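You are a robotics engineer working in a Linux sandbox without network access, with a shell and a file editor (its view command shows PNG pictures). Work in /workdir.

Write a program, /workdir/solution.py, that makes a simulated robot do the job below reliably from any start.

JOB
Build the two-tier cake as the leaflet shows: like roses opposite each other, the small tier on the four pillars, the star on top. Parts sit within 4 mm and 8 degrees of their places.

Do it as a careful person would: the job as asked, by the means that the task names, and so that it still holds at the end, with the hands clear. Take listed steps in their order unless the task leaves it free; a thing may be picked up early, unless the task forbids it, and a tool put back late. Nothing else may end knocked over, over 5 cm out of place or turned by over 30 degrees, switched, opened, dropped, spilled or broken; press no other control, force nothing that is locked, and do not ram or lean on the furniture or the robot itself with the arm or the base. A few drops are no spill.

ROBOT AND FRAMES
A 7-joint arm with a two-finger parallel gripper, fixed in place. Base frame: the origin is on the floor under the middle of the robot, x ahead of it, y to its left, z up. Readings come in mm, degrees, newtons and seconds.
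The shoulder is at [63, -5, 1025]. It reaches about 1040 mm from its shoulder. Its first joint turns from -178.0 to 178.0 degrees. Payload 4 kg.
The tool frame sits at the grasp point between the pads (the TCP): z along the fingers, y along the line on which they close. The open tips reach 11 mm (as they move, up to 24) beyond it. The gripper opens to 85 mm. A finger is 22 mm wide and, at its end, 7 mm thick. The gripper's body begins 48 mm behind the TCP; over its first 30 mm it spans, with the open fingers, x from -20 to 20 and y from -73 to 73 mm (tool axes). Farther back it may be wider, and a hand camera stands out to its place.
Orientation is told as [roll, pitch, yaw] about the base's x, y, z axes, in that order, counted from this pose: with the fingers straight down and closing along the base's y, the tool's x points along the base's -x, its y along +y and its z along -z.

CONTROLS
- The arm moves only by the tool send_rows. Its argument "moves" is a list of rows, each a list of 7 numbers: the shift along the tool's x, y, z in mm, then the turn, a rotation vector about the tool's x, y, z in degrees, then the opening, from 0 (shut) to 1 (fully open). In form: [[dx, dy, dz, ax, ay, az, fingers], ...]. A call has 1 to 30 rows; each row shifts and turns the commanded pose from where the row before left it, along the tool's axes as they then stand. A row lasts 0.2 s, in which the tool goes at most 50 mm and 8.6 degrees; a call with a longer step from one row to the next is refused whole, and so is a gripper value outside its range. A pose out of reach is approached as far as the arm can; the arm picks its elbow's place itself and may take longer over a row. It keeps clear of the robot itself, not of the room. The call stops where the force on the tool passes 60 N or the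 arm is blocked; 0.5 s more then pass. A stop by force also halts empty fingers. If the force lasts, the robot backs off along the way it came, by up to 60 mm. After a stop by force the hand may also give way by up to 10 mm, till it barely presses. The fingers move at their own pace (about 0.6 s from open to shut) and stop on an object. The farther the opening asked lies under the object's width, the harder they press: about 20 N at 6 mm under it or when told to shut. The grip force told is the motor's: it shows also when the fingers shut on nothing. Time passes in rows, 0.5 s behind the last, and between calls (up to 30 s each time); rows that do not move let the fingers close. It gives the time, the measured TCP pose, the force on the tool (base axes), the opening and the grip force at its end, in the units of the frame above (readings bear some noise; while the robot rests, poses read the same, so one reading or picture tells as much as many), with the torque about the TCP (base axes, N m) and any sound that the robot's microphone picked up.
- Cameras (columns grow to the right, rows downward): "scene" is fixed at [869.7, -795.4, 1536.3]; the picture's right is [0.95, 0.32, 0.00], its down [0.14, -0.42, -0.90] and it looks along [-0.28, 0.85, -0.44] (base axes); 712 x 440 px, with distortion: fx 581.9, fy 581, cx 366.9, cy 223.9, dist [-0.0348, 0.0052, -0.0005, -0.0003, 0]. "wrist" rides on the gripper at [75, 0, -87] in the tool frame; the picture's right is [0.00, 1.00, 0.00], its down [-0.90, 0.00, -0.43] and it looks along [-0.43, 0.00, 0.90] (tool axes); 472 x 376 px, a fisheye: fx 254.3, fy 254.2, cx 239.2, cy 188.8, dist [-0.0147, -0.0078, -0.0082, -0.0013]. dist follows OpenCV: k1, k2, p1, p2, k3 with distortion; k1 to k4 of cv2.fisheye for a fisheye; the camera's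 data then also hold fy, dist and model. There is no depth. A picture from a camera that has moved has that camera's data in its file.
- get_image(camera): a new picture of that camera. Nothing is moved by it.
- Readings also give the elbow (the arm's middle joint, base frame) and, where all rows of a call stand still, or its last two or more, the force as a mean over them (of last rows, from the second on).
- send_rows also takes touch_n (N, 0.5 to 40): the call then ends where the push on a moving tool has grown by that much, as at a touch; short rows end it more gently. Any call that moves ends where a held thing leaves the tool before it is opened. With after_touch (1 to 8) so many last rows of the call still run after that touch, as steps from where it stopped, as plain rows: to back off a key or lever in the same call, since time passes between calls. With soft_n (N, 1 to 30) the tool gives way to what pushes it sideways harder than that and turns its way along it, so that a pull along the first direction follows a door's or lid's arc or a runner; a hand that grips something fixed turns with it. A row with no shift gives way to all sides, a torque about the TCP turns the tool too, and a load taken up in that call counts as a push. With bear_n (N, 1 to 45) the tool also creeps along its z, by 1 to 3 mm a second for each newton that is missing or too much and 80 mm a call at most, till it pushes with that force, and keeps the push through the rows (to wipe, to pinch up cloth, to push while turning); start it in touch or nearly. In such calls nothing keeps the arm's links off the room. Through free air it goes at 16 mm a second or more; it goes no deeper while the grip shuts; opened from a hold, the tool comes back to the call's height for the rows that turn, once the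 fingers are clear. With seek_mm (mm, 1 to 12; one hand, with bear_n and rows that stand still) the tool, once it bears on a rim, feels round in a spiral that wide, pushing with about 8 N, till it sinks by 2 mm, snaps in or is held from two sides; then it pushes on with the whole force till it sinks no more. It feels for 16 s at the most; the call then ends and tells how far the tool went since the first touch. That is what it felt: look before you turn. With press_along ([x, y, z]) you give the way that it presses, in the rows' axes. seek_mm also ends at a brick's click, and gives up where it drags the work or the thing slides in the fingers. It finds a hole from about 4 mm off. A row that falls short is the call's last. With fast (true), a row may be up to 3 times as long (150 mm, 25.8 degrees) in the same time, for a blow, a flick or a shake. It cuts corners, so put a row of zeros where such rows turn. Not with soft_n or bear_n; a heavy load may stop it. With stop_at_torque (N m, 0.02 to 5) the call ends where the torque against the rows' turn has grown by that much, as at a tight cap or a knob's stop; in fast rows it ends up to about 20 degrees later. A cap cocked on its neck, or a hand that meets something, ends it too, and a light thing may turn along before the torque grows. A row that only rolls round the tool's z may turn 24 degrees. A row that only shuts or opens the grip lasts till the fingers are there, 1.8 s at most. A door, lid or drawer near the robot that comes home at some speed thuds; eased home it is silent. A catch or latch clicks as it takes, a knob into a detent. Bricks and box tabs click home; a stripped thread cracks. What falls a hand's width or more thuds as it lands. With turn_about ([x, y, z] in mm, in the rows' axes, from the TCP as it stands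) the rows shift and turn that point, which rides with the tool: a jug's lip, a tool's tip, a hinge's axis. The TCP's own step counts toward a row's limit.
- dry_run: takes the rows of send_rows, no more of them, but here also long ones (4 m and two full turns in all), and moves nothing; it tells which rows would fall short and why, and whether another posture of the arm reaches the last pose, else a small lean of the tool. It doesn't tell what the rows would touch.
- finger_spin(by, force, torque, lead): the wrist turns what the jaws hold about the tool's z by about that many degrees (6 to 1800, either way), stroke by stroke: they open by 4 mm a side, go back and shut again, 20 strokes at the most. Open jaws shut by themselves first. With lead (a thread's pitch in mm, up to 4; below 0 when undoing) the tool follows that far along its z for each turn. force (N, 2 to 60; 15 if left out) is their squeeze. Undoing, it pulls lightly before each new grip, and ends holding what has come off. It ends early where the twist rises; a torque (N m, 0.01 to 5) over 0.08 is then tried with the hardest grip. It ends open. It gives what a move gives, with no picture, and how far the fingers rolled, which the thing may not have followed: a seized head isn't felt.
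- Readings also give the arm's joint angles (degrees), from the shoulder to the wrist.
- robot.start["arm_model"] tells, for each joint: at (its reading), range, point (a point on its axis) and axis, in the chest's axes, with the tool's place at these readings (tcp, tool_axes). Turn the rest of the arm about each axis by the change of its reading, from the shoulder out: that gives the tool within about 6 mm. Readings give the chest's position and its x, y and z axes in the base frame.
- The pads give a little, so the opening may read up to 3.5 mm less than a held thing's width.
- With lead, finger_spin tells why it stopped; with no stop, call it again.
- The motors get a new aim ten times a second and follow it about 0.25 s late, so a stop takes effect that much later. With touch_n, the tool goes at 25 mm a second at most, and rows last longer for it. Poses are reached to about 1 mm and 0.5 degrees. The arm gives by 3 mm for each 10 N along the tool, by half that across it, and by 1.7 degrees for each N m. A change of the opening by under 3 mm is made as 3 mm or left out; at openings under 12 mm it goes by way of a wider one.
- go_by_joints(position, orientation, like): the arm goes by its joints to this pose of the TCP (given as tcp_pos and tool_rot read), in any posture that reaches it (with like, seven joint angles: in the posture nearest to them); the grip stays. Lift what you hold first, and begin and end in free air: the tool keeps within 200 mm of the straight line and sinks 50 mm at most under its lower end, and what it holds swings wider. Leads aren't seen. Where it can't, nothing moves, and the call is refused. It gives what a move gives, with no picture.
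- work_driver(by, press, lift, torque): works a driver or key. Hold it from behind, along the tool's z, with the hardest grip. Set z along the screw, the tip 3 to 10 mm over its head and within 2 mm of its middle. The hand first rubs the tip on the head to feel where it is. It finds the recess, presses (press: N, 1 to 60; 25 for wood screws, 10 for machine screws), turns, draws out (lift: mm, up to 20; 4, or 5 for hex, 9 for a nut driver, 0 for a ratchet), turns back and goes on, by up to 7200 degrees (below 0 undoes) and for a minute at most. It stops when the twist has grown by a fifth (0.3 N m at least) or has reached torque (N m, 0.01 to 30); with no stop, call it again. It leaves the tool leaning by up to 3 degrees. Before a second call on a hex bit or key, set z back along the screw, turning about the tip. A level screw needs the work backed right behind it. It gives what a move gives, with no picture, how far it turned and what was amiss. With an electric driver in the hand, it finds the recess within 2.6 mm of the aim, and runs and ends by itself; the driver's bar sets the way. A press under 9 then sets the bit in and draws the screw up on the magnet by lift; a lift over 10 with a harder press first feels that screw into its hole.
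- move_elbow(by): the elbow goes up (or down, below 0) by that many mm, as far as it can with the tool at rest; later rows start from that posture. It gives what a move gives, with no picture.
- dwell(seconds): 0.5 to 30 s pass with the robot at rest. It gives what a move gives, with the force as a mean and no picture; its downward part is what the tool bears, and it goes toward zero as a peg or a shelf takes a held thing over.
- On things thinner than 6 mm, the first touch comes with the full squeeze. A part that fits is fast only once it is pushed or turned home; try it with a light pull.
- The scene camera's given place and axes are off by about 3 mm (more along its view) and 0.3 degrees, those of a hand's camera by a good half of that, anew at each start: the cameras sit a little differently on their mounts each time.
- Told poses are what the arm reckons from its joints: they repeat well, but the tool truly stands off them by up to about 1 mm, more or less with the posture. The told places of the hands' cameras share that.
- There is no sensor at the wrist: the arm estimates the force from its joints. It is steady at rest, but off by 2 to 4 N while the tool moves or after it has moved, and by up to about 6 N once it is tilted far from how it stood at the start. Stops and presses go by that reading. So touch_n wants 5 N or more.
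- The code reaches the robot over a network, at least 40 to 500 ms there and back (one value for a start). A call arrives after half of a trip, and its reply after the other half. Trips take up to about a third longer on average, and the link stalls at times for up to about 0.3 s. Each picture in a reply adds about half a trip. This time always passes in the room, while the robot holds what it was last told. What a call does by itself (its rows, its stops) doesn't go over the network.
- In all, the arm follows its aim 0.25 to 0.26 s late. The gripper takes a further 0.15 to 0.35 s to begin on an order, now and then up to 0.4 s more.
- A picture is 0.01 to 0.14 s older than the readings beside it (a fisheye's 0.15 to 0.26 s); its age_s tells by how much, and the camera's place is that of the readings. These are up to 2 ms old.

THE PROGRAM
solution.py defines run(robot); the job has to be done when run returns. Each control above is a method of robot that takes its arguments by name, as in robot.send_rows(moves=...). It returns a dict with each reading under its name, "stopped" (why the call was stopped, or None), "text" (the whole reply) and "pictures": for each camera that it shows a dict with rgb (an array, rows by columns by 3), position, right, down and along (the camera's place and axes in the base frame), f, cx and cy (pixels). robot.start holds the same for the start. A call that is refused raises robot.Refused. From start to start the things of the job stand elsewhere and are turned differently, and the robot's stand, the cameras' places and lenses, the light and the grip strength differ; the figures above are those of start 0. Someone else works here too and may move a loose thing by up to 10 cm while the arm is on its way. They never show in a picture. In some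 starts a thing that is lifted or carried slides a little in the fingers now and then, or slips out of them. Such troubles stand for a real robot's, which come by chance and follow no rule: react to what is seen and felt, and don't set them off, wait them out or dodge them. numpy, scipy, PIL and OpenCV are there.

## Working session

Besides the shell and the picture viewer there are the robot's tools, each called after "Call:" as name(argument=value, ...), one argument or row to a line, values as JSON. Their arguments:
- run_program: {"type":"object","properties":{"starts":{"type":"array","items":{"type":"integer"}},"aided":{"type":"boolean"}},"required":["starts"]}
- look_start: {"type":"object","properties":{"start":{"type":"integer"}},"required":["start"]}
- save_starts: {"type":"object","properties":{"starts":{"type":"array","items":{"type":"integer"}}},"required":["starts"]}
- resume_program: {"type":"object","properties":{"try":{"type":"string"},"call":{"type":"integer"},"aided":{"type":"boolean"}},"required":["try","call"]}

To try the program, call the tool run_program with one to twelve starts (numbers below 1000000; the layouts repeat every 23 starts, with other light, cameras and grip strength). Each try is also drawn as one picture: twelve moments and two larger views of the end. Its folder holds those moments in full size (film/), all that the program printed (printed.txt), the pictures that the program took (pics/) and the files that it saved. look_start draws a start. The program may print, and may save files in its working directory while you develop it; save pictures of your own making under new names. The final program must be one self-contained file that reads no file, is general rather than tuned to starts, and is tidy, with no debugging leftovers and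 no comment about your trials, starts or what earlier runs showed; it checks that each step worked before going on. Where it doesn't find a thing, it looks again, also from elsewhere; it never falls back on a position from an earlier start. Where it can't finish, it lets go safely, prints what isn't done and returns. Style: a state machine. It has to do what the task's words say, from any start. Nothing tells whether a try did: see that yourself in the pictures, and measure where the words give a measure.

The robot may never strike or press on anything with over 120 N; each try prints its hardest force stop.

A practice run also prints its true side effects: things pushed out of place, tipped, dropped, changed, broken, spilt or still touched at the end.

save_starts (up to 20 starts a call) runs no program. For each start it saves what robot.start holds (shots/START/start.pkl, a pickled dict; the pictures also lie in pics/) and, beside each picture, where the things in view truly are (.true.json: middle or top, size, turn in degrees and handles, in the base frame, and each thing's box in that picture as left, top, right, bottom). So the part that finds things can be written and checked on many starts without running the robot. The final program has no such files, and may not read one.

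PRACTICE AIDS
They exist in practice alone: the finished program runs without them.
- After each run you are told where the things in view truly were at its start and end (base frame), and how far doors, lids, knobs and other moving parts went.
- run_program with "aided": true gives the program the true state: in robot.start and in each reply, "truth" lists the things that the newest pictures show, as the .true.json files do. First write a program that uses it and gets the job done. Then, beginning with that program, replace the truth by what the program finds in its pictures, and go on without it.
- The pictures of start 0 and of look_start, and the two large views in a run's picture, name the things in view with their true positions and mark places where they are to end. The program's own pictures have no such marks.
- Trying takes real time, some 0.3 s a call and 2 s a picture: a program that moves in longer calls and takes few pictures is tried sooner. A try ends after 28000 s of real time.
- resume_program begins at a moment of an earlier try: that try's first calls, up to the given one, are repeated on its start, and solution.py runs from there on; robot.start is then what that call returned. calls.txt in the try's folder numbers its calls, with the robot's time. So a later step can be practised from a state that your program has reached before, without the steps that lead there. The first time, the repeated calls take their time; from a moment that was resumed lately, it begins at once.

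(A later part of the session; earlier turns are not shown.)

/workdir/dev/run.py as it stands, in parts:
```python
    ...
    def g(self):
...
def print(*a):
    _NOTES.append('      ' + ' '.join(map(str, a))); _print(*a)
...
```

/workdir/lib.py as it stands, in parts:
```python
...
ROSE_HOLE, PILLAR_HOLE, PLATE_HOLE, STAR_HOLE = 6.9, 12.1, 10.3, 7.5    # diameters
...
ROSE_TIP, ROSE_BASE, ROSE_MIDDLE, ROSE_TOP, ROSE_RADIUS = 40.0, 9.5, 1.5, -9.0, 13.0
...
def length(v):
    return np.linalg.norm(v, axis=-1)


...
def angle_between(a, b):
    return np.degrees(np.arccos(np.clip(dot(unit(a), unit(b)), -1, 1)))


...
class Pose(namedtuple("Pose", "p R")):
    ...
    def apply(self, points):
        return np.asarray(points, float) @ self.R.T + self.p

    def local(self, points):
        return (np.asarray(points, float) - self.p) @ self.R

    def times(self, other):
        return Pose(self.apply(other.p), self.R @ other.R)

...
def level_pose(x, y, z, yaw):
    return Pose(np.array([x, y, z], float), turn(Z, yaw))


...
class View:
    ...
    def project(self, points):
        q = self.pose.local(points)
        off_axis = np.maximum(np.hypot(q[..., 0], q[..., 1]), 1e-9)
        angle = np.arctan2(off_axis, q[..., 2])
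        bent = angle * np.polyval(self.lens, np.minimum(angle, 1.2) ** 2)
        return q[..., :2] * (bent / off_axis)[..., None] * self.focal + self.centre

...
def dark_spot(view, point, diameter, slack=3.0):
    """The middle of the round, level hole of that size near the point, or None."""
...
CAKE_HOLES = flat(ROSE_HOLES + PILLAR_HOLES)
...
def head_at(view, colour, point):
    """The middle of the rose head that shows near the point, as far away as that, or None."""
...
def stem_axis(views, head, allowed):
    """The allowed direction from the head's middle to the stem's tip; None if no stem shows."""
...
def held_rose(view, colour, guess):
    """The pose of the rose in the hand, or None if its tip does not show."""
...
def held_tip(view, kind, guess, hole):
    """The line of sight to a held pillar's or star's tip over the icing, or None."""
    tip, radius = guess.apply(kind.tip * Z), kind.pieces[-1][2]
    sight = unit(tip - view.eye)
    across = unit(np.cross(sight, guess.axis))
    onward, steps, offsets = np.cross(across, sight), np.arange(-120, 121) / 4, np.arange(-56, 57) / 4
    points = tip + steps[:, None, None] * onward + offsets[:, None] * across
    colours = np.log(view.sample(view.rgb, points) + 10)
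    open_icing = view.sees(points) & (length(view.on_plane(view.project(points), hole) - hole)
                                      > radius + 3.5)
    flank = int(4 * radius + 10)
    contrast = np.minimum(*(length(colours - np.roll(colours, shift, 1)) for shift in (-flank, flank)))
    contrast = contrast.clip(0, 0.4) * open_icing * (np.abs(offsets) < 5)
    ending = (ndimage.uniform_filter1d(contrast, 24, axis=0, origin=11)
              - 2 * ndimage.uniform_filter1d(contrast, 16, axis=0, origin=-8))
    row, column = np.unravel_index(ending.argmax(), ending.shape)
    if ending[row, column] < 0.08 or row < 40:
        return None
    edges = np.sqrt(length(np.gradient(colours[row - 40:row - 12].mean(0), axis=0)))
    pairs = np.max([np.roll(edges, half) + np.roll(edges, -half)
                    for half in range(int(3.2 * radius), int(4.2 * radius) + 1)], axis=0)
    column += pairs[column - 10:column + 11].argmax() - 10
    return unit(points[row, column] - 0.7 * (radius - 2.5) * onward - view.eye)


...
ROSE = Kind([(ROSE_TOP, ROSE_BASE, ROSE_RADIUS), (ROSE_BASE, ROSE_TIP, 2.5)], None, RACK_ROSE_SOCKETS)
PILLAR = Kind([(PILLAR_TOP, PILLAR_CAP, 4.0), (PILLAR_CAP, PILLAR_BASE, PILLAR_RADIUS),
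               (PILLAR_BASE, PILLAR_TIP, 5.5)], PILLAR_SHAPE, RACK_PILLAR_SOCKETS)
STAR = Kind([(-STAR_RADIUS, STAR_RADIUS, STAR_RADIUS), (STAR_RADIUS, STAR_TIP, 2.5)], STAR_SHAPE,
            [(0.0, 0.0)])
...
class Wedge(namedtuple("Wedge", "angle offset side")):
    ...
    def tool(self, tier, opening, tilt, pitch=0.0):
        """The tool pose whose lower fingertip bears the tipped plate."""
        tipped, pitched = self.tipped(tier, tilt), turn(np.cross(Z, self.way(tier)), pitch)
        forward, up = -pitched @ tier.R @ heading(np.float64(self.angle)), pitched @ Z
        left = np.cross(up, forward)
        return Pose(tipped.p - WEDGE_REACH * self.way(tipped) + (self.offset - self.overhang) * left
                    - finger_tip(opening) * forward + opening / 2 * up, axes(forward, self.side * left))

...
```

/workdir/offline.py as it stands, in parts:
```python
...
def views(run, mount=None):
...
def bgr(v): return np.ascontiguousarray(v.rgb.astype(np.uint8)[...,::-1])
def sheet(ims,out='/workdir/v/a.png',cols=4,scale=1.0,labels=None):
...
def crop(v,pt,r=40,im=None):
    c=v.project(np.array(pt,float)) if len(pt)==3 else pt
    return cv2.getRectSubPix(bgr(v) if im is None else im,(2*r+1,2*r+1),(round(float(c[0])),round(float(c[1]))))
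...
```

View /workdir/runs/035_start13/film.png

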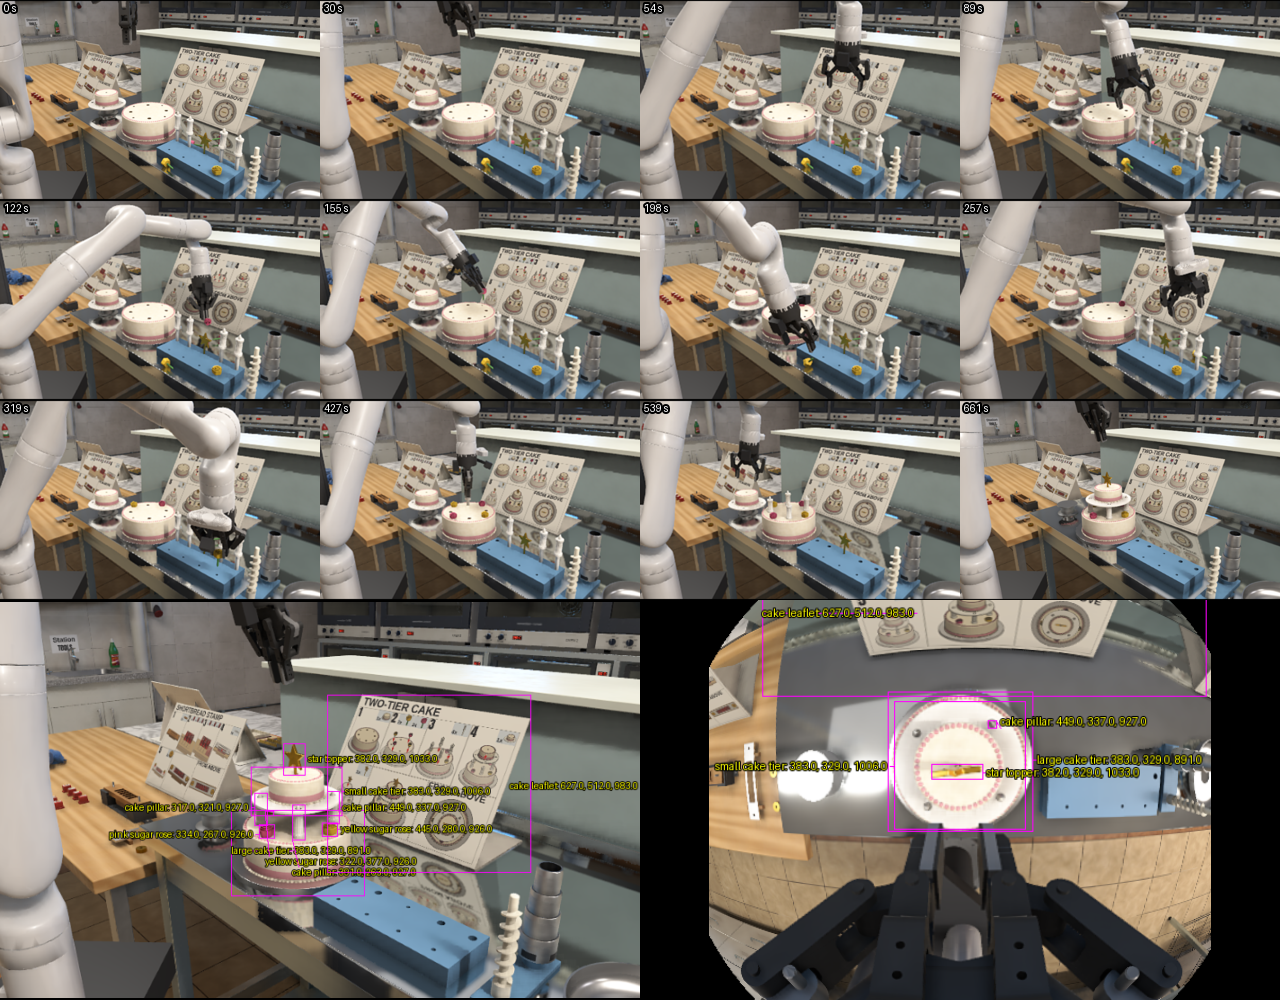

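```bash
cd /workdir && for s in 1 3 7 12 15; do echo == $s; grep -B4 -A3 "does not go into" runs/035_start$s/notes.txt | cut -c1-170; done; echo; grep -h "depth" runs/035_start*/notes.txt | tr -d ' \n' | sed 's/depth/ /g'; echo; cat t23.py
```

```text
== 1
      tilt 0.8 hole [-0.1  0.2  0. ]
         call 209 stopped in row 11: the force on the tool changed by as much as was ask [] [0.2, -0.6, 2.0]
      depth 3.1
right yellow rose/insert c205 v52-53 cpu0 t330.4 hold [-2.6  0.2 19.2] ax [0.48, 0.01, 0.88] w 25.5
      right yellow rose: the part does not go into its hole
right yellow rose/recover c209 v53-54 cpu2 t333.6 hold [-2.6  0.2 19.2] ax [0.48, 0.01, 0.88] w 25.5
right yellow rose/lay c212 v54-54 cpu0 t349.3 
right yellow rose/choose c218 v54-54 cpu0 t349.3 
== 3
      tilt 1.1 hole [ 0.3 -0.3 -0. ]
         call 243 stopped in row 11: the force on the tool changed by as much as was ask [] [1.9, 0.8, 0.1]
      depth 5.8
right yellow rose/insert c239 v63-64 cpu1 t341.5 hold [-3.3  0.  18.7] ax [0.45, 0.01, 0.89] w 25.2
      right yellow rose: the part does not go into its hole
right yellow rose/recover c243 v64-65 cpu2 t344.5 hold [-3.3  0.  18.7] ax [0.45, 0.01, 0.89] w 25.2
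right yellow rose/lay c246 v65-65 cpu1 t357.2 
right yellow rose/choose c251 v65-65 cpu0 t357.2 
== 7
      tilt 2.1 hole [-0.1  0.4  0. ]
         call 116 stopped in row 11: the force on the tool changed by as much as was ask [] [1.0, 1.0, 1.5]
      depth 1.2
back pink rose/insert c112 v31-32 cpu1 t188.2 hold [-3.7  0.2 18.4] ax [0.62, 0.0, 0.79] w 25.2
      back pink rose: the part does not go into its hole
back pink rose/recover c116 v32-33 cpu0 t192.1 hold [-3.7  0.2 18.4] ax [0.62, 0.0, 0.79] w 25.2
      tilt 2.2 hole [0.3 0.2 0. ]
      depth 20.1
== 12
      tilt 1.8 hole [-0.3 -0.1  0. ]
         call 146 stopped in row 10: the force on the tool changed by as much as was ask [] [-2.4, 1.0, 2.2]
      depth 1.7
left yellow rose/insert c142 v36-37 cpu0 t228.5 hold [-3.5 -0.4 18.6] ax [0.49, 0.01, 0.87] w 25.5
      left yellow rose: the part does not go into its hole
left yellow rose/recover c146 v37-38 cpu0 t231.8 hold [-3.5 -0.4 18.6] ax [0.49, 0.01, 0.87] w 25.2
      tilt 1.9 hole [-0.5  0.1  0. ]
      depth 19.1
== 15
      tilt 1.1 hole [-0.1  0.4  0. ]
         call 73 stopped in row 12: the force on the tool changed by as much as was ask [] [-3.0, -1.7, 2.3]
      depth 9.6
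back pink rose/insert c69 v18-19 cpu1 t139.9 hold [-3.8  0.2 18.3] ax [0.48, 0.01, 0.88] w 25.2
      back pink rose: the part does not go into its hole
back pink rose/recover c73 v19-20 cpu0 t144.1 hold [-3.8  0.2 18.3] ax [0.48, 0.01, 0.88] w 25.2
      tilt 0.8 hole [0.1 0.3 0. ]
      depth 19.8

 19.4 19.2 3.1 20.8 20.2 48.3 48.9 20.2 1.7 19.1 18.1 18.9 0.6 20.3 19.9 20.4 47.2 47.6 47.4 47.0 29.0 9.6 19.8 20.8 21.4 21.7 48.7 31.6 48.1 47.4 29.1 19.4 19.2 19.1 19.0 46.6 45.9 45.3 45.4 27.9 19.5 18.7 5.8 19.9 19.6 48.3 47.6 47.1 46.9 20.3 19.9 20.3 20.6 48.7 48.6 42.7 46.6 27.5 1.2 20.1 20.5 20.5 21.2 48.7 47.5 48.3 48.3
from offline import *
import sys
MID={'rose':15.5,'pillar':41,'star':23}
for d in sorted(glob.glob('runs/%s_*'%sys.argv[1])):
    V=views(d); last=None
    for v in V:
        if v.hold is None or 'tier' in v.step or not v.tag.endswith('insert'): continue
        k=v.step.split()[-1]; part=v.tool.times(v.hold); c=part.p+MID[k]*part.axis
        ts=[t for t in v.truth if k in t['name']]
        t=min(ts,key=lambda t:length(t['centre']-c))
        print(d[-7:],v.n,v.step[:14].ljust(14),'err in part frame',part.R.T@(t['centre']-c),'tilt',t.get('tilt'),'assumed %.0f'%angle_between(part.axis,-Z),'w',v.opening,'g',v.last['grip_force'])
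```

```bash
cd /workdir && cat sv.py offline.py t22.py; python3 t23.py 035 2>&1 | head -70
```

```text
# usage: sv.py run i j k-l ...  -> sheet of logged views
from offline import *
import sys
a=sys.argv[1:]; V=views(a[0]); idx=[]; kw=dict(cols=3,scale=1.0); cr=None
for s in a[1:]:
    if s.startswith('c='): kw['cols']=int(s[2:])
    elif s.startswith('s='): kw['scale']=float(s[2:])
    elif s.startswith('r='): cr=int(s[2:])
    elif '-' in s: x,y=map(int,s.split('-')); idx+=range(x,min(y+1,len(V)))
    else: idx.append(int(s))
ims=[bgr(V[i]) if cr is None else crop(V[i],V[i].tool.apply([5,0,45]),cr) for i in idx]
sheet(ims,labels=['%d %s'%(i,V[i].tag.split('/')[-1]) for i in idx],**kw)
import pickle, glob, json, numpy as np, cv2
import lib
from lib import *
np.set_printoptions(precision=1, suppress=True, linewidth=200)
def views(run, mount=None):
    if not run.startswith('runs'): run=(glob.glob('/workdir/runs/%s_*'%run)+glob.glob('/workdir/runs/%s'%run))[0]
    L=pickle.load(open(run+'/views.pkl','rb')); out=[]
    for n,d in enumerate(L):
        v=View.__new__(View); v.rgb=d['rgb'].astype(np.float32); v.told=Pose(*d['told']); v.tool=Pose(*d['tool']); v.opening=d['opening']
        v.focal,v.centre,v.lens=d['focal'],d['centre'],d['lens']; v.mount=d['mount'] if mount is None else mount; v.tag=d['tag']; v.tints={}; v.n=n; v.call=d['call']; v.last=d['last']; v.hold=d.get('hold') and Pose(*d['hold']); v.step=d.get('step')
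        t=d['truth']; v.truth=t['things'] if isinstance(t,dict) else t
        out.append(v)
    return out
def bgr(v): return np.ascontiguousarray(v.rgb.astype(np.uint8)[...,::-1])
def sheet(ims,out='/workdir/v/a.png',cols=4,scale=1.0,labels=None):
    ims=[cv2.resize(i,None,fx=scale,fy=scale,interpolation=cv2.INTER_CUBIC if scale>1 else cv2.INTER_AREA) for i in ims]
    ims=[i if i.ndim==3 else cv2.cvtColor(i,cv2.COLOR_GRAY2BGR) for i in ims]
    if labels:
        for i,l in zip(ims,labels): cv2.putText(i,str(l),(3,13),0,.45,(0,0,0),3); cv2.putText(i,str(l),(3,13),0,.45,(0,255,0),1)
    h=max(i.shape[0] for i in ims); w=max(i.shape[1] for i in ims)
    ims=[cv2.copyMakeBorder(i,0,h-i.shape[0],0,w-i.shape[1],0) for i in ims]
    while len(ims)%cols: ims.append(np.zeros_like(ims[0]))
    cv2.imwrite(out,np.vstack([np.hstack(ims[i:i+cols]) for i in range(0,len(ims),cols)]))
def crop(v,pt,r=40,im=None):
    c=v.project(np.array(pt,float)) if len(pt)==3 else pt
    return cv2.getRectSubPix(bgr(v) if im is None else im,(2*r+1,2*r+1),(round(float(c[0])),round(float(c[1]))))
def picview(path, mount, opening):
    """A view from a saved picture and its json."""
    d=json.load(open(path[:-4]+'.json')); d['rgb']=cv2.imread(path)[...,::-1]
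    v=View(d,None,opening,np.array(mount,float))
    cam=Pose(np.array([75.,0,-87]),np.column_stack([[0,1,0],unit([-.9,0,-.43]),unit([-.43,0,.9])]))
    V0=views('012')[0]; cam=V0.tool.inverse().times(V0.told)
    v.tool=v.told.times(cam.inverse()); return v
def draw(v,pts,s=3,col=(0,255,0),im=None):
    im=cv2.resize(bgr(v),None,fx=s,fy=s,interpolation=cv2.INTER_CUBIC) if im is None else im
    for p in (v.project(pts)+.5)*s-.5: cv2.circle(im,(int(round(p[0])),int(round(p[1]))),1,col,-1)
    return im
from offline import *
import sys
V=views(sys.argv[1])
for v in V[int(sys.argv[2]):int(sys.argv[3])]:
    for t in v.truth or []:
        if sys.argv[4] in t['name']: print(v.n,v.tag.split('/')[-1],v.tool.p,t['centre'],t['yaw'],t.get('tilt'),t['size'],'in tool',v.tool.local(t['centre']), None if v.hold is None else v.tool.times(v.hold).p)
_start1 18 back pink rose err in part frame [-0.   0.3  0.8] tilt 0 assumed 0 w 25.1 g 26.8
_start1 24 left yellow ro err in part frame [ 0.1 -0.5 -0.1] tilt 1 assumed 0 w 25.1 g 27.3
_start1 52 right yellow r err in part frame [-0.2 -0.2  0.7] tilt 1 assumed 0 w 25.5 g 26.8
_start1 58 right yellow r err in part frame [0.5 0.1 2.3] tilt 1 assumed 0 w 25.5 g 26.2
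_start1 68 front pink ros err in part frame [-0.2 -0.3  3.1] tilt 0 assumed 0 w 25.1 g 26.7
_start1 71 back left pill err in part frame [1.8 0.8 0.6] tilt 0 assumed 0 w 21.7 g 26.7
_start1 74 back right pil err in part frame [0.8 0.4 0.5] tilt 0 assumed 0 w 22.0 g 25.8
_start1 77 front left pil err in part frame [ 2.4  0.5 -1.2] tilt 1 assumed 0 w 22.0 g 25.1
_start1 78 front left pil err in part frame [ 8.9  1.3 -1.8] tilt 8 assumed 0 w 22.0 g 25.2
_start1 82 front left pil err in part frame [ 7.5  0.9 -2.1] tilt 9 assumed 0 w 22.0 g 25.5
_start1 86 front left pil err in part frame [ 7.8  1.5 -2.1] tilt 8 assumed 0 w 22.0 g 24.9
start12 26 back pink rose err in part frame [ 1.8 -1.5  1. ] tilt 1 assumed 0 w 25.5 g 26.8
start12 36 left yellow ro err in part frame [0.7 0.1 2.1] tilt 0 assumed 0 w 25.5 g 27.3
start12 38 left yellow ro err in part frame [1.4 0.7 4.4] tilt 0 assumed 0 w 25.2 g 26.6
start12 52 right yellow r err in part frame [-0.5  0.3  0.6] tilt 4 assumed 0 w 25.2 g 26.9
start13 24 back pink rose err in part frame [-0.   0.1 -0.6] tilt 1 assumed 0 w 25.5 g 38.7
start13 39 left yellow ro err in part frame [-0.6  0.9  1.3] tilt 1 assumed 0 w 25.2 g 38.8
start13 41 left yellow ro err in part frame [-1.2  0.5 -0.3] tilt 1 assumed 0 w 25.2 g 39.3
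start13 47 right yellow r err in part frame [0.3 0.  0.2] tilt 2 assumed 0 w 25.5 g 38.1
start13 62 front pink ros err in part frame [-0.5  1.1  0.8] tilt 1 assumed 0 w 25.2 g 38.9
start13 65 back left pill err in part frame [0.8 1.4 0.4] tilt 0 assumed 0 w 22.1 g 37.8
start13 68 back right pil err in part frame [-0.5  1.5  0.9] tilt 0 assumed 0 w 21.6 g 38.4
start13 71 front left pil err in part frame [0.6 1.3 1. ] tilt 1 assumed 0 w 21.6 g 38.4
start13 73 front left pil err in part frame [0.4 1.2 0.7] tilt 1 assumed 0 w 21.6 g 38.2
start13 76 front right pi err in part frame [-2.5  0.9  0.8] tilt 1 assumed 0 w 21.6 g 38.4
start13 90 star           err in part frame [2.1 1.1 0.8] tilt 1 assumed 0 w 6.0 g 38.2
start13 91 star           err in part frame [1.7 0.7 1. ] tilt 3 assumed 0 w 6.0 g 37.8
start15 18 back pink rose err in part frame [-0.7 -0.3 -1.6] tilt 1 assumed 0 w 25.2 g 35.5
start15 20 back pink rose err in part frame [-1.5 -0.3 -0.6] tilt 1 assumed 0 w 25.2 g 35.8
start15 30 left yellow ro err in part frame [ 1.1 -0.5 -2.2] tilt 3 assumed 0 w 25.2 g 36.0
start15 31 left yellow ro err in part frame [ 0.1 -1.1 -1.5] tilt 4 assumed 0 w 25.2 g 35.9
start15 41 right yellow r err in part frame [ 1.5  0.1 -1.3] tilt 0 assumed 0 w 25.6 g 36.1
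start15 42 right yellow r err in part frame [ 0.5 -1.  -1.7] tilt 3 assumed 0 w 25.6 g 35.2
start15 52 front pink ros err in part frame [ 1.7 -0.8 -3. ] tilt 1 assumed 0 w 25.6 g 35.9
start15 55 back left pill err in part frame [-0.4 -1.4 -1.7] tilt 1 assumed 0 w 22.0 g 34.5
start15 58 back right pil err in part frame [ 0.5 -1.8 -2.1] tilt 1 assumed 0 w 22.0 g 34.9
start15 61 front left pil err in part frame [ 0.8 -1.2 -0.3] tilt 1 assumed 0 w 21.6 g 35.7
start15 62 front left pil err in part frame [ 6.6 -0.1 -0.4] tilt 7 assumed 0 w 21.6 g 35.4
start15 63 front left pil err in part frame [ 3.2 -1.4 -0.5] tilt 2 assumed 0 w 21.6 g 35.9
start15 64 front left pil err in part frame [ 0.9 -1.1 -0.5] tilt 1 assumed 0 w 21.6 g 34.7
start15 66 front left pil err in part frame [ 6.5  0.  -0.6] tilt 7 assumed 0 w 21.6 g 35.2
start15 67 front left pil err in part frame [ 3.9 -1.1 -0.5] tilt 2 assumed 0 w 21.6 g 35.1
start15 68 front left pil err in part frame [ 1.4 -1.3 -0.4] tilt 1 assumed 0 w 21.6 g 36.0
start15 71 front right pi err in part frame [-0.  -0.9  1.3] tilt 0 assumed 0 w 21.2 g 35.5
start15 85 star           err in part frame [-1.1 -0.   0.4] tilt 1 assumed 0 w 6.0 g 34.9
start17 28 back pink rose err in part frame [ 0.5 -0.2 -0.5] tilt 3 assumed 0 w 25.2 g 27.6
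start17 38 left yellow ro err in part frame [-0.7  0.5 -0.6] tilt 1 assumed 0 w 25.5 g 27.5
start17 57 right yellow r err in part frame [-0.5  0.1 -0.1] tilt 3 assumed 0 w 25.2 g 27.9
start17 67 front pink ros err in part frame [-1.   0.3 -2.2] tilt 0 assumed 0 w 25.5 g 28.3
start17 70 back left pill err in part frame [0.7 0.6 1.1] tilt 1 assumed 0 w 21.3 g 27.8
start17 73 back right pil err in part frame [2.5 0.1 2.9] tilt 1 assumed 0 w 21.3 g 27.8
start17 74 back right pil err in part frame [-0.2  0.3  3.2] tilt 2 assumed 0 w 21.3 g 28.0
start17 77 front left pil err in part frame [-0.1  0.6  2. ] tilt 0 assumed 0 w 21.3 g 27.6
start17 80 front right pi err in part frame [-0.1  0.   3.8] tilt 0 assumed 0 w 21.3 g 27.4
start17 97 star           err in part frame [-2.9 -0.2  1.1] tilt 2 assumed 0 w 5.9 g 26.9
start17 98 star           err in part frame [-1.4  0.3  0.5] tilt 0 assumed 0 w 5.9 g 27.5
_start3 23 back pink rose err in part frame [ 0.5  0.8 -0.1] tilt 1 assumed 0 w 25.2 g 28.6
_start3 33 left yellow ro err in part frame [0.7 0.7 0.4] tilt 2 assumed 0 w 25.2 g 29.0
_start3 34 left yellow ro err in part frame [-11.6   0.4   3.4] tilt 29 assumed 0 w 25.2 g 28.6
_start3 35 left yellow ro err in part frame [-2.2  0.6  1.7] tilt 2 assumed 0 w 25.2 g 28.8
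_start3 37 left yellow ro err in part frame [-2.6  0.7  1.3] tilt 2 assumed 0 w 25.2 g 28.4
_start3 63 right yellow r err in part frame [-0.2  0.5 -1.3] tilt 0 assumed 0 w 25.6 g 28.9
_start3 69 right yellow r err in part frame [ 0.2  1.3 -0.6] tilt 3 assumed 0 w 26.0 g 28.6
_start3 79 front pink ros err in part frame [-2.6  0.6 -0.3] tilt 0 assumed 0 w 25.2 g 28.5
_start3 80 front pink ros err in part frame [-1.4  0.9  1.1] tilt 3 assumed 0 w 25.2 g 29.3
_start3 83 back left pill err in part frame [-0.8  1.2  0.4] tilt 0 assumed 0 w 21.6 g 28.1
_start3 86 back right pil err in part frame [-0.7  0.2  0.3] tilt 0 assumed 0 w 21.2 g 28.7
_start3 89 front left pil err in part frame [0.2 1.3 0.5] tilt 1 assumed 0 w 21.2 g 28.7
_start3 92 front right pi err in part frame [-1.3  1.5  1.1] tilt 1 assumed 0 w 21.2 g 28.9
_start6 19 back pink rose err in part frame [ 1. -0.  1.] tilt 3 assumed 0 w 26.0 g 26.1
```

```bash
cd /workdir && cat > t31.py <<'E'
from offline import *
ims=[];lab=[]
for run,ids in (('035_start1',(52,53)),('035_start3',(63,64)),('035_start7',(31,32)),('035_start12',(36,37)),('035_start15',(18,19))):
    V=views(run)
    for i in ids:
        v=V[i]; part=v.tool.times(v.hold); tip=part.apply(ROSE_TIP*Z)
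        t=min([t for t in v.truth if 'rose' in t['name']],key=lambda t:length(t['centre']-part.p))
        c=[t for t in v.truth if 'large' in t['name']][0]; cake=level_pose(*c['centre'][:2],932,c['yaw']); H=cake.apply(CAKE_HOLES); h=H[length(H-tip).argmin()]
        print(run,i,'tip-hole',tip-h,'truth centre-hole',t['centre']-h,t['tilt'],v.last['ft_force'])
        ims.append(crop(v,tip,36)); lab.append(run[4:]+' %d'%i)
sheet(ims,cols=4,scale=4,labels=lab)
E
python3 t31.py
```

```text
035_start1 52 tip-hole [ 4.7 -0.5 21.2] truth centre-hole [ 4.8 -0.8 45. ] 1 [1.0, 1.6, 0.1]
035_start1 53 tip-hole [ 0.1  0.4 -2.9] truth centre-hole [ 0.8 -0.8 21. ] 2 [0.3, -0.6, 2.2]
035_start3 63 tip-hole [-1.6  6.  19.2] truth centre-hole [-2.2  5.9 45. ] 0 [1.2, 1.1, -1.1]
035_start3 64 tip-hole [ 0.3  0.3 -4.4] truth centre-hole [-0.2 -0.1 21. ] 2 [2.0, 0.7, 0.1]
035_start7 31 tip-hole [-3.   3.2 21.7] truth centre-hole [-3.   4.5 47. ] 2 [1.0, -0.1, 0.4]
035_start7 32 tip-hole [ 0.4  0.  -2.5] truth centre-hole [-0.   2.5 22. ] 3 [1.0, 1.2, 1.5]
035_start12 36 tip-hole [-2.1  6.4 22.6] truth centre-hole [-1.9  5.8 45. ] 0 [-0.7, -0.2, 1.5]
035_start12 37 tip-hole [-0.2  3.6  1.4] truth centre-hole [-0.9  2.8 23. ] 2 [-2.5, 0.7, 2.6]
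035_start15 18 tip-hole [-2.4  3.  20. ] truth centre-hole [-2.3  3.9 46. ] 1 [-0.1, -3.2, 2.9]
035_start15 19 tip-hole [ 1.  -1.  -9.4] truth centre-hole [ 0.7  0.9 16. ] 1 [-2.8, -1.5, 2.3]
```

View /workdir/v/a.png

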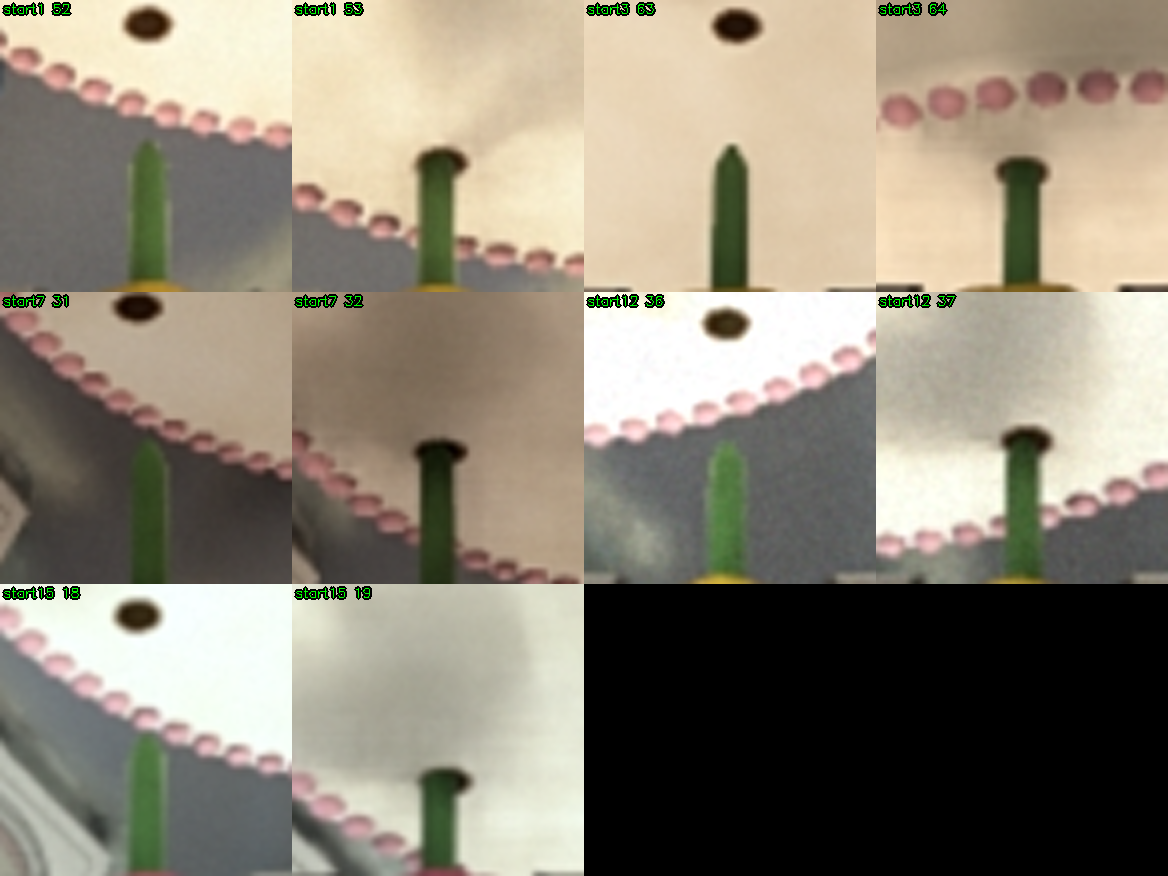

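```bash
cd /workdir && grep -n "star/" runs/035_start7/notes.txt | head -8 | cut -c1-150; cat > t31.py <<'E'
from offline import *
import sys
ims=[];lab=[]
for a in sys.argv[1:]:
    run,ids=a.split(':'); V=views(run)
    for i in map(int,ids.split(',')):
        v=V[i]; k={'rose':ROSE,'pillar':PILLAR,'star':STAR}[v.step.split()[-1]]; part=v.tool.times(v.hold); tip=part.apply(k.tip*Z)
        im=bgr(v); im=crop(v,part.apply((k.tip-12)*Z),48,im); ims.append(im); lab.append(run[4:]+' %d'%i)
sheet(ims,cols=4,scale=3,labels=lab)
E
python3 t31.py 035_start1:77,78 035_start15:61,62 035_start3:33,34,35 035_start7:96,98,100,102,104
```

```text
114:star/choose c410 v92-92 cpu0 t752.1 
115:star/find c410 v92-92 cpu0 t754.6 [ 0.  0. 77.] tilt 0
117:star/pick c411 v92-93 cpu0 t767.8 hold [ 0.  0. 16.] ax [0.0, 0.0, 1.0] w 6.0
118:star/insert c418 v93-94 cpu0 t772.0 hold [ 0.  0. 16.] ax [0.0, 0.0, 1.0] w 6.0
120:star/recover c421 v94-95 cpu0 t776.4 hold [ 0.  0. 16.] ax [0.0, 0.0, 1.0] w 6.0
121:star/insert c424 v95-96 cpu0 t778.6 hold [ 0.  0. 16.] ax [0.0, 0.0, 1.0] w 6.0
123:star/recover c427 v96-97 cpu0 t783.0 hold [ 0.  0. 16.] ax [0.0, 0.0, 1.0] w 6.0
124:star/insert c430 v97-98 cpu0 t785.1 hold [ 0.  0. 16.] ax [0.0, 0.0, 1.0] w 6.0
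```

View /workdir/v/a.png

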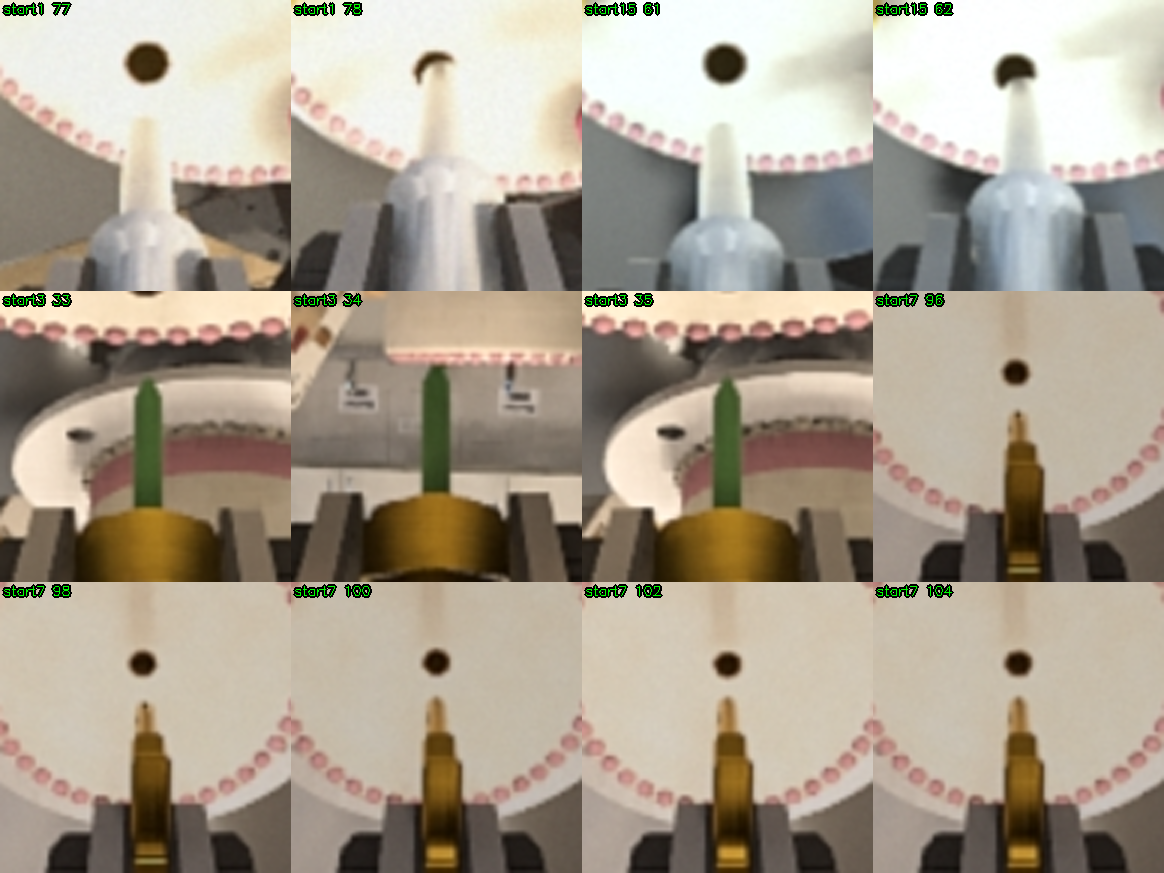

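```bash
cd /workdir && cat > t32.py <<'E'
from offline import *
import inspect
src=inspect.getsource(held_tip).replace("    if ending[row","    print('end',ending[row,column].round(2),row,column, contrast[40:200:6,column].round(2)*100)\n    if ending[row")
exec(src)
V=views('035_start7')
for i in (93,95,97,99,101):
    v=V[i]; g=v.tool.times(v.hold); t=[t for t in v.truth if 'small' in t['name']][0]; hole=np.r_[t['centre'][:2],1032]; hole=dark_spot(v,hole,STAR_HOLE,5)
    print(i,v.tag,held_tip(v,STAR,g,hole))
V=views('035_start3'); v=V[33]; g=v.tool.times(v.hold); head=head_at(v,'yellow',g.p); print(v.tool.local(head), v.hold.p)
ax=stem_axis([v],head,lambda w:angle_between(w,g.axis)<35); print(angle_between(ax,g.axis), v.tool.R.T@ax*100, v.hold.axis*100)
r=held_rose(v,'yellow',g); print(v.tool.local(r.p),v.tool.R.T@r.axis*100, v.project(r.apply(40*Z)), v.project(g.apply(40*Z)))
E
python3 t32.py; sed -n '/left yellow rose\/find/,/left yellow rose\/check/p' runs/035_start3/notes.txt | cut -c1-150
```

```text
end 0.37 11 46 [ 0. 26. 26. 31. 40. 40. 40. 40. 40. 31. 17. 13. 16.  9.  1.  1.  1.  1.  0.  0.  0.  0.  0.  0.  0.  1.  0.]
93 run/g/insert None
end 0.37 11 46 [ 0. 25. 28. 31. 40. 40. 40. 40. 40. 33. 20. 12. 15.  8.  1.  2.  1.  1.  0.  0.  0.  0.  0.  0.  2.  1.  1.]
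95 run/g/insert None
end 0.37 11 46 [ 0. 25. 29. 32. 40. 40. 40. 40. 40. 30. 18. 14. 14.  7.  1.  1.  2.  0.  0.  0.  0.  0.  0.  0.  1.  1.  0.]
97 run/g/insert None
left yellow rose/find c96 v25-28 cpu0 t155.5 [-80.  115.9  13.3] tilt 89
left yellow rose/pick c106 v28-29 cpu4 t169.4 hold [ 0.  0. 17.] ax [1.0, 0.0, 0.0] w 26.0
left yellow rose/lay c113 v29-29 cpu0 t177.3 
left yellow rose/choose c118 v29-29 cpu0 t177.3 
left yellow rose/find c118 v29-32 cpu0 t187.6 [110.6 134.1  13.3] tilt 88
left yellow rose/pick c128 v32-33 cpu0 t199.4 hold [-3.  0. 19.] ax [0.59, -0.0, 0.81] w 25.2
      tilt 31.4 hole [-0.1  0.3 -0. ]
      tilt 30.7 hole [-0.4  1.   0. ]
left yellow rose/insert c135 v33-36 cpu1 t210.6 hold [-1.9  0.2 16.5] ax [0.6, 0.0, 0.8] w 25.2
      left yellow rose: the part's tip does not show
left yellow rose/recover c142 v36-37 cpu0 t213.7 hold [-1.9  0.2 16.5] ax [0.6, 0.0, 0.8] w 25.2
      tilt 1.2 hole [-0.5  0.2 -0. ]
         call 149 stopped in row 14: the force on the tool changed by as much as was ask [] [2.1, 1.7, 0.2]
      depth 18.7
left yellow rose/insert c145 v37-38 cpu0 t220.7 
      seated [ 0.   0.  -0.2]
left yellow rose/check c150 v38-39 cpu0 t222.6 Traceback (most recent call last):
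  File "/workdir/t32.py", line 7, in <module>
    v=V[i]; g=v.tool.times(v.hold); t=[t for t in v.truth if 'small' in t['name']][0]; hole=np.r_[t['centre'][:2],1032]; hole=dark_spot(v,hole,STAR_HOLE,5)
              ~~~~~~~~~~~~^^^^^^^^
  File "/workdir/lib.py", line 139, in times
    return Pose(self.apply(other.p), self.R @ other.R)
                           ^^^^^^^
AttributeError: 'NoneType' object has no attribute 'p'
```

```bash
cd /workdir && sed -i 's/for i in (93,95,97,99,101)/for i in ()/' t32.py && python3 t32.py
```

```text
[-9.9 -0.6 13.8] [-3.  0. 19.]
27.63589117272846 [89.5  4.5 44.5] [58.8 -0.  80.9]
[-6.7  0.2 13.7] [92.4  1.6 38.2] [234.1 171.6] [233.7 173. ]
```

```bash
cd /workdir && grep -n -m6 -A3 "Wedge" runs/035_start3/notes.txt | head -12 | cut -c1-200; n=$(grep -m1 "reach_tier" runs/035_start3/notes.txt | sed 's/.* c\([0-9]*\) .*/\1/'); awk -v n=$n '$1>=n+8 && $1<n+40' runs/035_start3/moves.txt | sed 's/F=.*j=/j=/' | cut -c1-330; tail -n +$n runs/035_start3/calls.txt | head -30 | cut -c1-120
```

```text
121:      Wedge(angle=np.float64(237.0), offset=-19, side=1) True -49
122-small tier/reach_tier c383 v94-97 cpu9 t620.0 
123-      small tier: the arm can not take the posture for the small tier
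124-small tier/recover c404 v97-98 cpu2 t650.6 
--
126:      Wedge(angle=np.float64(237.0), offset=-19, side=1) True -49
127-small tier/reach_tier c414 v98-101 cpu9 t679.2 
128-      small tier: the arm can not take the posture for the small tier
129-small tier/recover c430 v101-102 cpu0 t702.3 
--
131:      Wedge(angle=np.float64(237.0), offset=-19, side=1) True -49
132-small tier/reach_tier c439 v102-105 cpu8 t748.9 
392 send_rows n=7 {} t=581.6 p=[170.9, 490.7, 1036.6] r=[-10.0, 7.5, -92.0] j=[78.1, 24.1, 12.7, 79.2, -17.8, 74.7, 26.4] None ["joints allow a turn about the tool's z of: [180.0, -160.0]"]
394 send_rows n=1 {} t=583.2 p=[170.8, 490.6, 1036.3] r=[-10.0, 7.5, -92.0] j=[78.1, 24.1, 12.7, 79.2, -17.8, 74.6, 26.4] None ['mean force: [-0.65, 0.22, -1.33]', "joints allow a turn about the tool's z of: [180.0, -160.0]"]
396 send_rows n=9 {} t=595.0 p=[155.1, 420.1, 1216.5] r=[0.1, 15.1, -102.7] j=[81.9, 5.9, 5.7, 71.0, -0.7, 88.1, 0.9] None ["joints allow a turn about the tool's z of: [70.0, -170.0]"]
397 go_by_joints n=0 {'position': [154.5380890376752, 419.23377842692827, 1214.9], 'like': [77.27210437352672, 5.917770814678458, -4.331054479460421e-17, 71.15866507511856, 1.1864282988130144e-15, 87.92356411020295, -4.619616690243126e-15], 'orientation': [2.5444437451708134e-14, 15.000000000000009, -102.72789562647331]} t=596.1
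398 go_by_joints n=0 {'position': [153.1920699536306, 161.55981018371492, 1193.4525542340268], 'like': [60.0, -20.0, 0.0, 95.0, 0.0, 100.0, 90.0], 'orientation': [4.999999999999999, 0.0, -30.000000000000025]} t=601.4 p=[153.2, 162.0, 1193.5] r=[5.1, 0.1, -30.3] j=[60.4, -20.1, 0.5, 95.0, 0.1, 100.0, 89.8] None []
399 go_by_joints n=0 {'position': [75.18094389570282, 26.440576295723645, 1237.2881093163778], 'like': [60.0, -50.0, 0.0, 95.0, 0.0, 110.0, 90.0], 'orientation': [25.00000000000001, 1.2722218725854067e-14, -30.00000000000003]} t=603.6 p=[74.8, 26.0, 1237.2] r=[25.0, -0.2, -30.0] j=[60.4, -50.1, -0.1, 94.9, 0.3, 110.1, 89.7] None
400 go_by_joints n=0 {'position': [30.08629811687493, 7.7617624237224945, 1237.2881093163778], 'like': [165.0, -50.0, 0.0, 95.0, 0.0, 110.0, 90.0], 'orientation': [25.00000000000001, 2.5444437451708134e-14, 74.99999999999997]} t=609.0 p=[29.6, 7.4, 1237.5] r=[25.0, -0.2, 74.8] j=[164.5, -49.9, 0.0, 94.9, 0.1, 110.0, 90.4] None [
401 go_by_joints n=0 {'position': [-162.96181591543132, 47.14948566235447, 1177.7095936458363], 'like': [168.0, -15.0, 0.0, 95.0, 0.0, 95.0, 90.0], 'orientation': [4.999999999999988, 1.2722218725854067e-14, 77.99999999999999]} t=611.3 p=[-163.6, 47.5, 1177.3] r=[5.0, -0.1, 77.8] j=[161.7, -14.9, -3.9, 94.9, -1.1, 94.9, 92.1] Non
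402 go_by_joints n=0 {'position': [-186.0162002751988, 362.8565227140487, 1019.3304517205527], 'like': [168.0, 25.0, 20.0, 100.0, 40.0, 70.0, 20.0], 'orientation': [35.1565938449577, -32.028638973295394, -2.4028142575685263]} t=615.7 p=[-186.1, 362.6, 1019.2] r=[35.1, -32.2, -2.4] j=[165.2, 24.3, 16.1, 100.3, 41.5, 71.2, 18.8] N
403 go_by_joints n=0 {'position': [36.99737371007538, 429.44256451389884, 1097.3735987939604], 'like': [165.0, 45.0, 45.0, 110.0, 60.0, 75.0, -50.0], 'orientation': [89.75563027709393, 2.6368016732097512, -64.71904914990394]} t=620.0 p=[36.8, 429.1, 1097.3] r=[89.7, 2.6, -64.7] j=[163.8, 42.6, 42.6, 111.0, 61.7, 77.0, -50.9] Non
405 dwell n=0 {'seconds': 0.5} t=621.2 p=[36.9, 429.1, 1097.4] r=[89.6, 2.5, -64.7] j=[163.8, 42.6, 42.6, 111.0, 61.7, 77.0, -50.9] None ['mean force: [0.61, 1.22, 0.25]']
407 send_rows n=8 {} t=625.0 p=[53.5, 424.1, 1159.9] r=[90.1, 0.0, -77.9] j=[159.1, 41.1, 45.8, 98.3, 56.5, 88.4, -34.3] None ["joints allow a turn about the tool's z of: [230.0, -50.0]"]
408 go_by_joints n=0 {'position': [36.99737371007538, 429.44256451389884, 1097.3735987939604], 'like': [165.0, 45.0, 45.0, 110.0, 60.0, 75.0, -50.0], 'orientation': [89.75563027709393, 2.6368016732097512, -64.71904914990394]} t=626.6 p=[37.2, 429.6, 1096.8] r=[90.0, 2.4, -65.0] j=[163.4, 42.9, 42.3, 110.8, 61.7, 77.3, -50.9] Non
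409 go_by_joints n=0 {'position': [-186.0162002751988, 362.8565227140487, 1019.3304517205527], 'like': [168.0, 25.0, 20.0, 100.0, 40.0, 70.0, 20.0], 'orientation': [35.1565938449577, -32.028638973295394, -2.4028142575685263]} t=630.9 p=[-186.4, 362.3, 1019.4] r=[35.3, -32.2, -2.5] j=[164.5, 24.2, 15.0, 100.3, 41.9, 71.6, 18.2] N
410 go_by_joints n=0 {'position': [-162.96181591543132, 47.14948566235447, 1177.7095936458363], 'like': [168.0, -15.0, 0.0, 95.0, 0.0, 95.0, 90.0], 'orientation': [4.999999999999988, 1.2722218725854067e-14, 77.99999999999999]} t=635.4 p=[-162.6, 47.0, 1177.9] r=[5.2, -0.1, 78.0] j=[164.2, -15.1, -2.3, 95.0, -0.7, 94.9, 91.5] Non
411 go_by_joints n=0 {'position': [30.08629811687493, 7.7617624237224945, 1237.2881093163778], 'like': [165.0, -50.0, 0.0, 95.0, 0.0, 110.0, 90.0], 'orientation': [25.00000000000001, 2.5444437451708134e-14, 74.99999999999997]} t=637.7 p=[30.3, 7.7, 1237.2] r=[25.2, 0.0, 75.1] j=[164.7, -50.1, 0.4, 95.1, -0.1, 109.9, 90.8] None [
412 go_by_joints n=0 {'position': [75.18094389570282, 26.440576295723645, 1237.2881093163778], 'like': [60.0, -50.0, 0.0, 95.0, 0.0, 110.0, 90.0], 'orientation': [25.00000000000001, 1.2722218725854067e-14, -30.00000000000003]} t=643.1 p=[75.3, 26.0, 1237.0] r=[24.8, 0.0, -30.2] j=[59.6, -49.9, 0.3, 94.9, 0.0, 110.2, 90.5] None [
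413 go_by_joints n=0 {'position': [153.1920699536306, 161.55981018371492, 1193.4525542340268], 'like': [60.0, -20.0, 0.0, 95.0, 0.0, 100.0, 90.0], 'orientation': [4.999999999999999, 0.0, -30.000000000000025]} t=645.2 p=[153.2, 161.7, 1193.0] r=[4.9, 0.1, -30.1] j=[58.8, -19.9, -0.4, 95.0, -0.3, 100.1, 90.8] None []
414 go_by_joints n=0 {'position': [313.92538839555385, 346.67214787700806, 1214.9], 'like': [53.77275835182144, 5.917770814678458, 1.2784352221827869e-14, 71.15866507511856, -5.223023684862258e-16, 87.92356411020295, -1.572441369572271e-15], 'orientation': [0.0, 15.000000000000021, -126.22724164817856]} t=650.6 p=[314.2, 346.8, 
415 send_rows n=1 {} t=651.8 p=[314.3, 346.5, 1214.9] r=[0.2, 14.9, -126.3] j=[51.4, 6.1, -2.7, 71.0, 0.6, 88.0, -0.3] None ['mean force: [-0.11, -0.08, -0.28]', "joints allow a turn about the tool's z of: [170.0, -180.0]"]
417 send_rows n=12 {} t=654.9 p=[149.2, 483.1, 1033.5] r=[10.8, 9.2, -67.9] j=[69.3, 17.7, -17.8, 90.5, 12.7, 60.1, 20.4] None ["joints allow a turn about the tool's z of: [210.0, -200.0]"]
420 send_rows n=10 {} t=657.8 p=[145.1, 470.9, 1026.6] r=[-9.7, 16.8, -111.8] j=[63.4, 13.3, -13.9, 98.9, -5.4, 50.5, -4.0] None ["joints allow a turn about the tool's z of: [180.0, -240.0]"]
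383 572.3 s send_rows
384 573.8 s send_rows
385 573.9 s dry_run
386 577.1 s send_rows
387 577.2 s get_image
388 577.4 s dry_run
389 579.4 s send_rows
390 579.5 s get_image
391 579.6 s dry_run
392 581.6 s send_rows
393 581.7 s get_image
394 583.2 s send_rows
395 592.1 s dry_run
396 595.0 s send_rows
397 596.1 s go_by_joints
398 601.4 s go_by_joints
399 603.6 s go_by_joints
400 609.0 s go_by_joints
401 611.3 s go_by_joints
402 615.7 s go_by_joints
403 620.0 s go_by_joints
404 621.2 s dwell
405 621.3 s get_image
406 625.0 s send_rows
407 626.6 s go_by_joints
408 630.9 s go_by_joints
409 635.4 s go_by_joints
410 637.7 s go_by_joints
411 643.1 s go_by_joints
412 645.2 s go_by_joints
```

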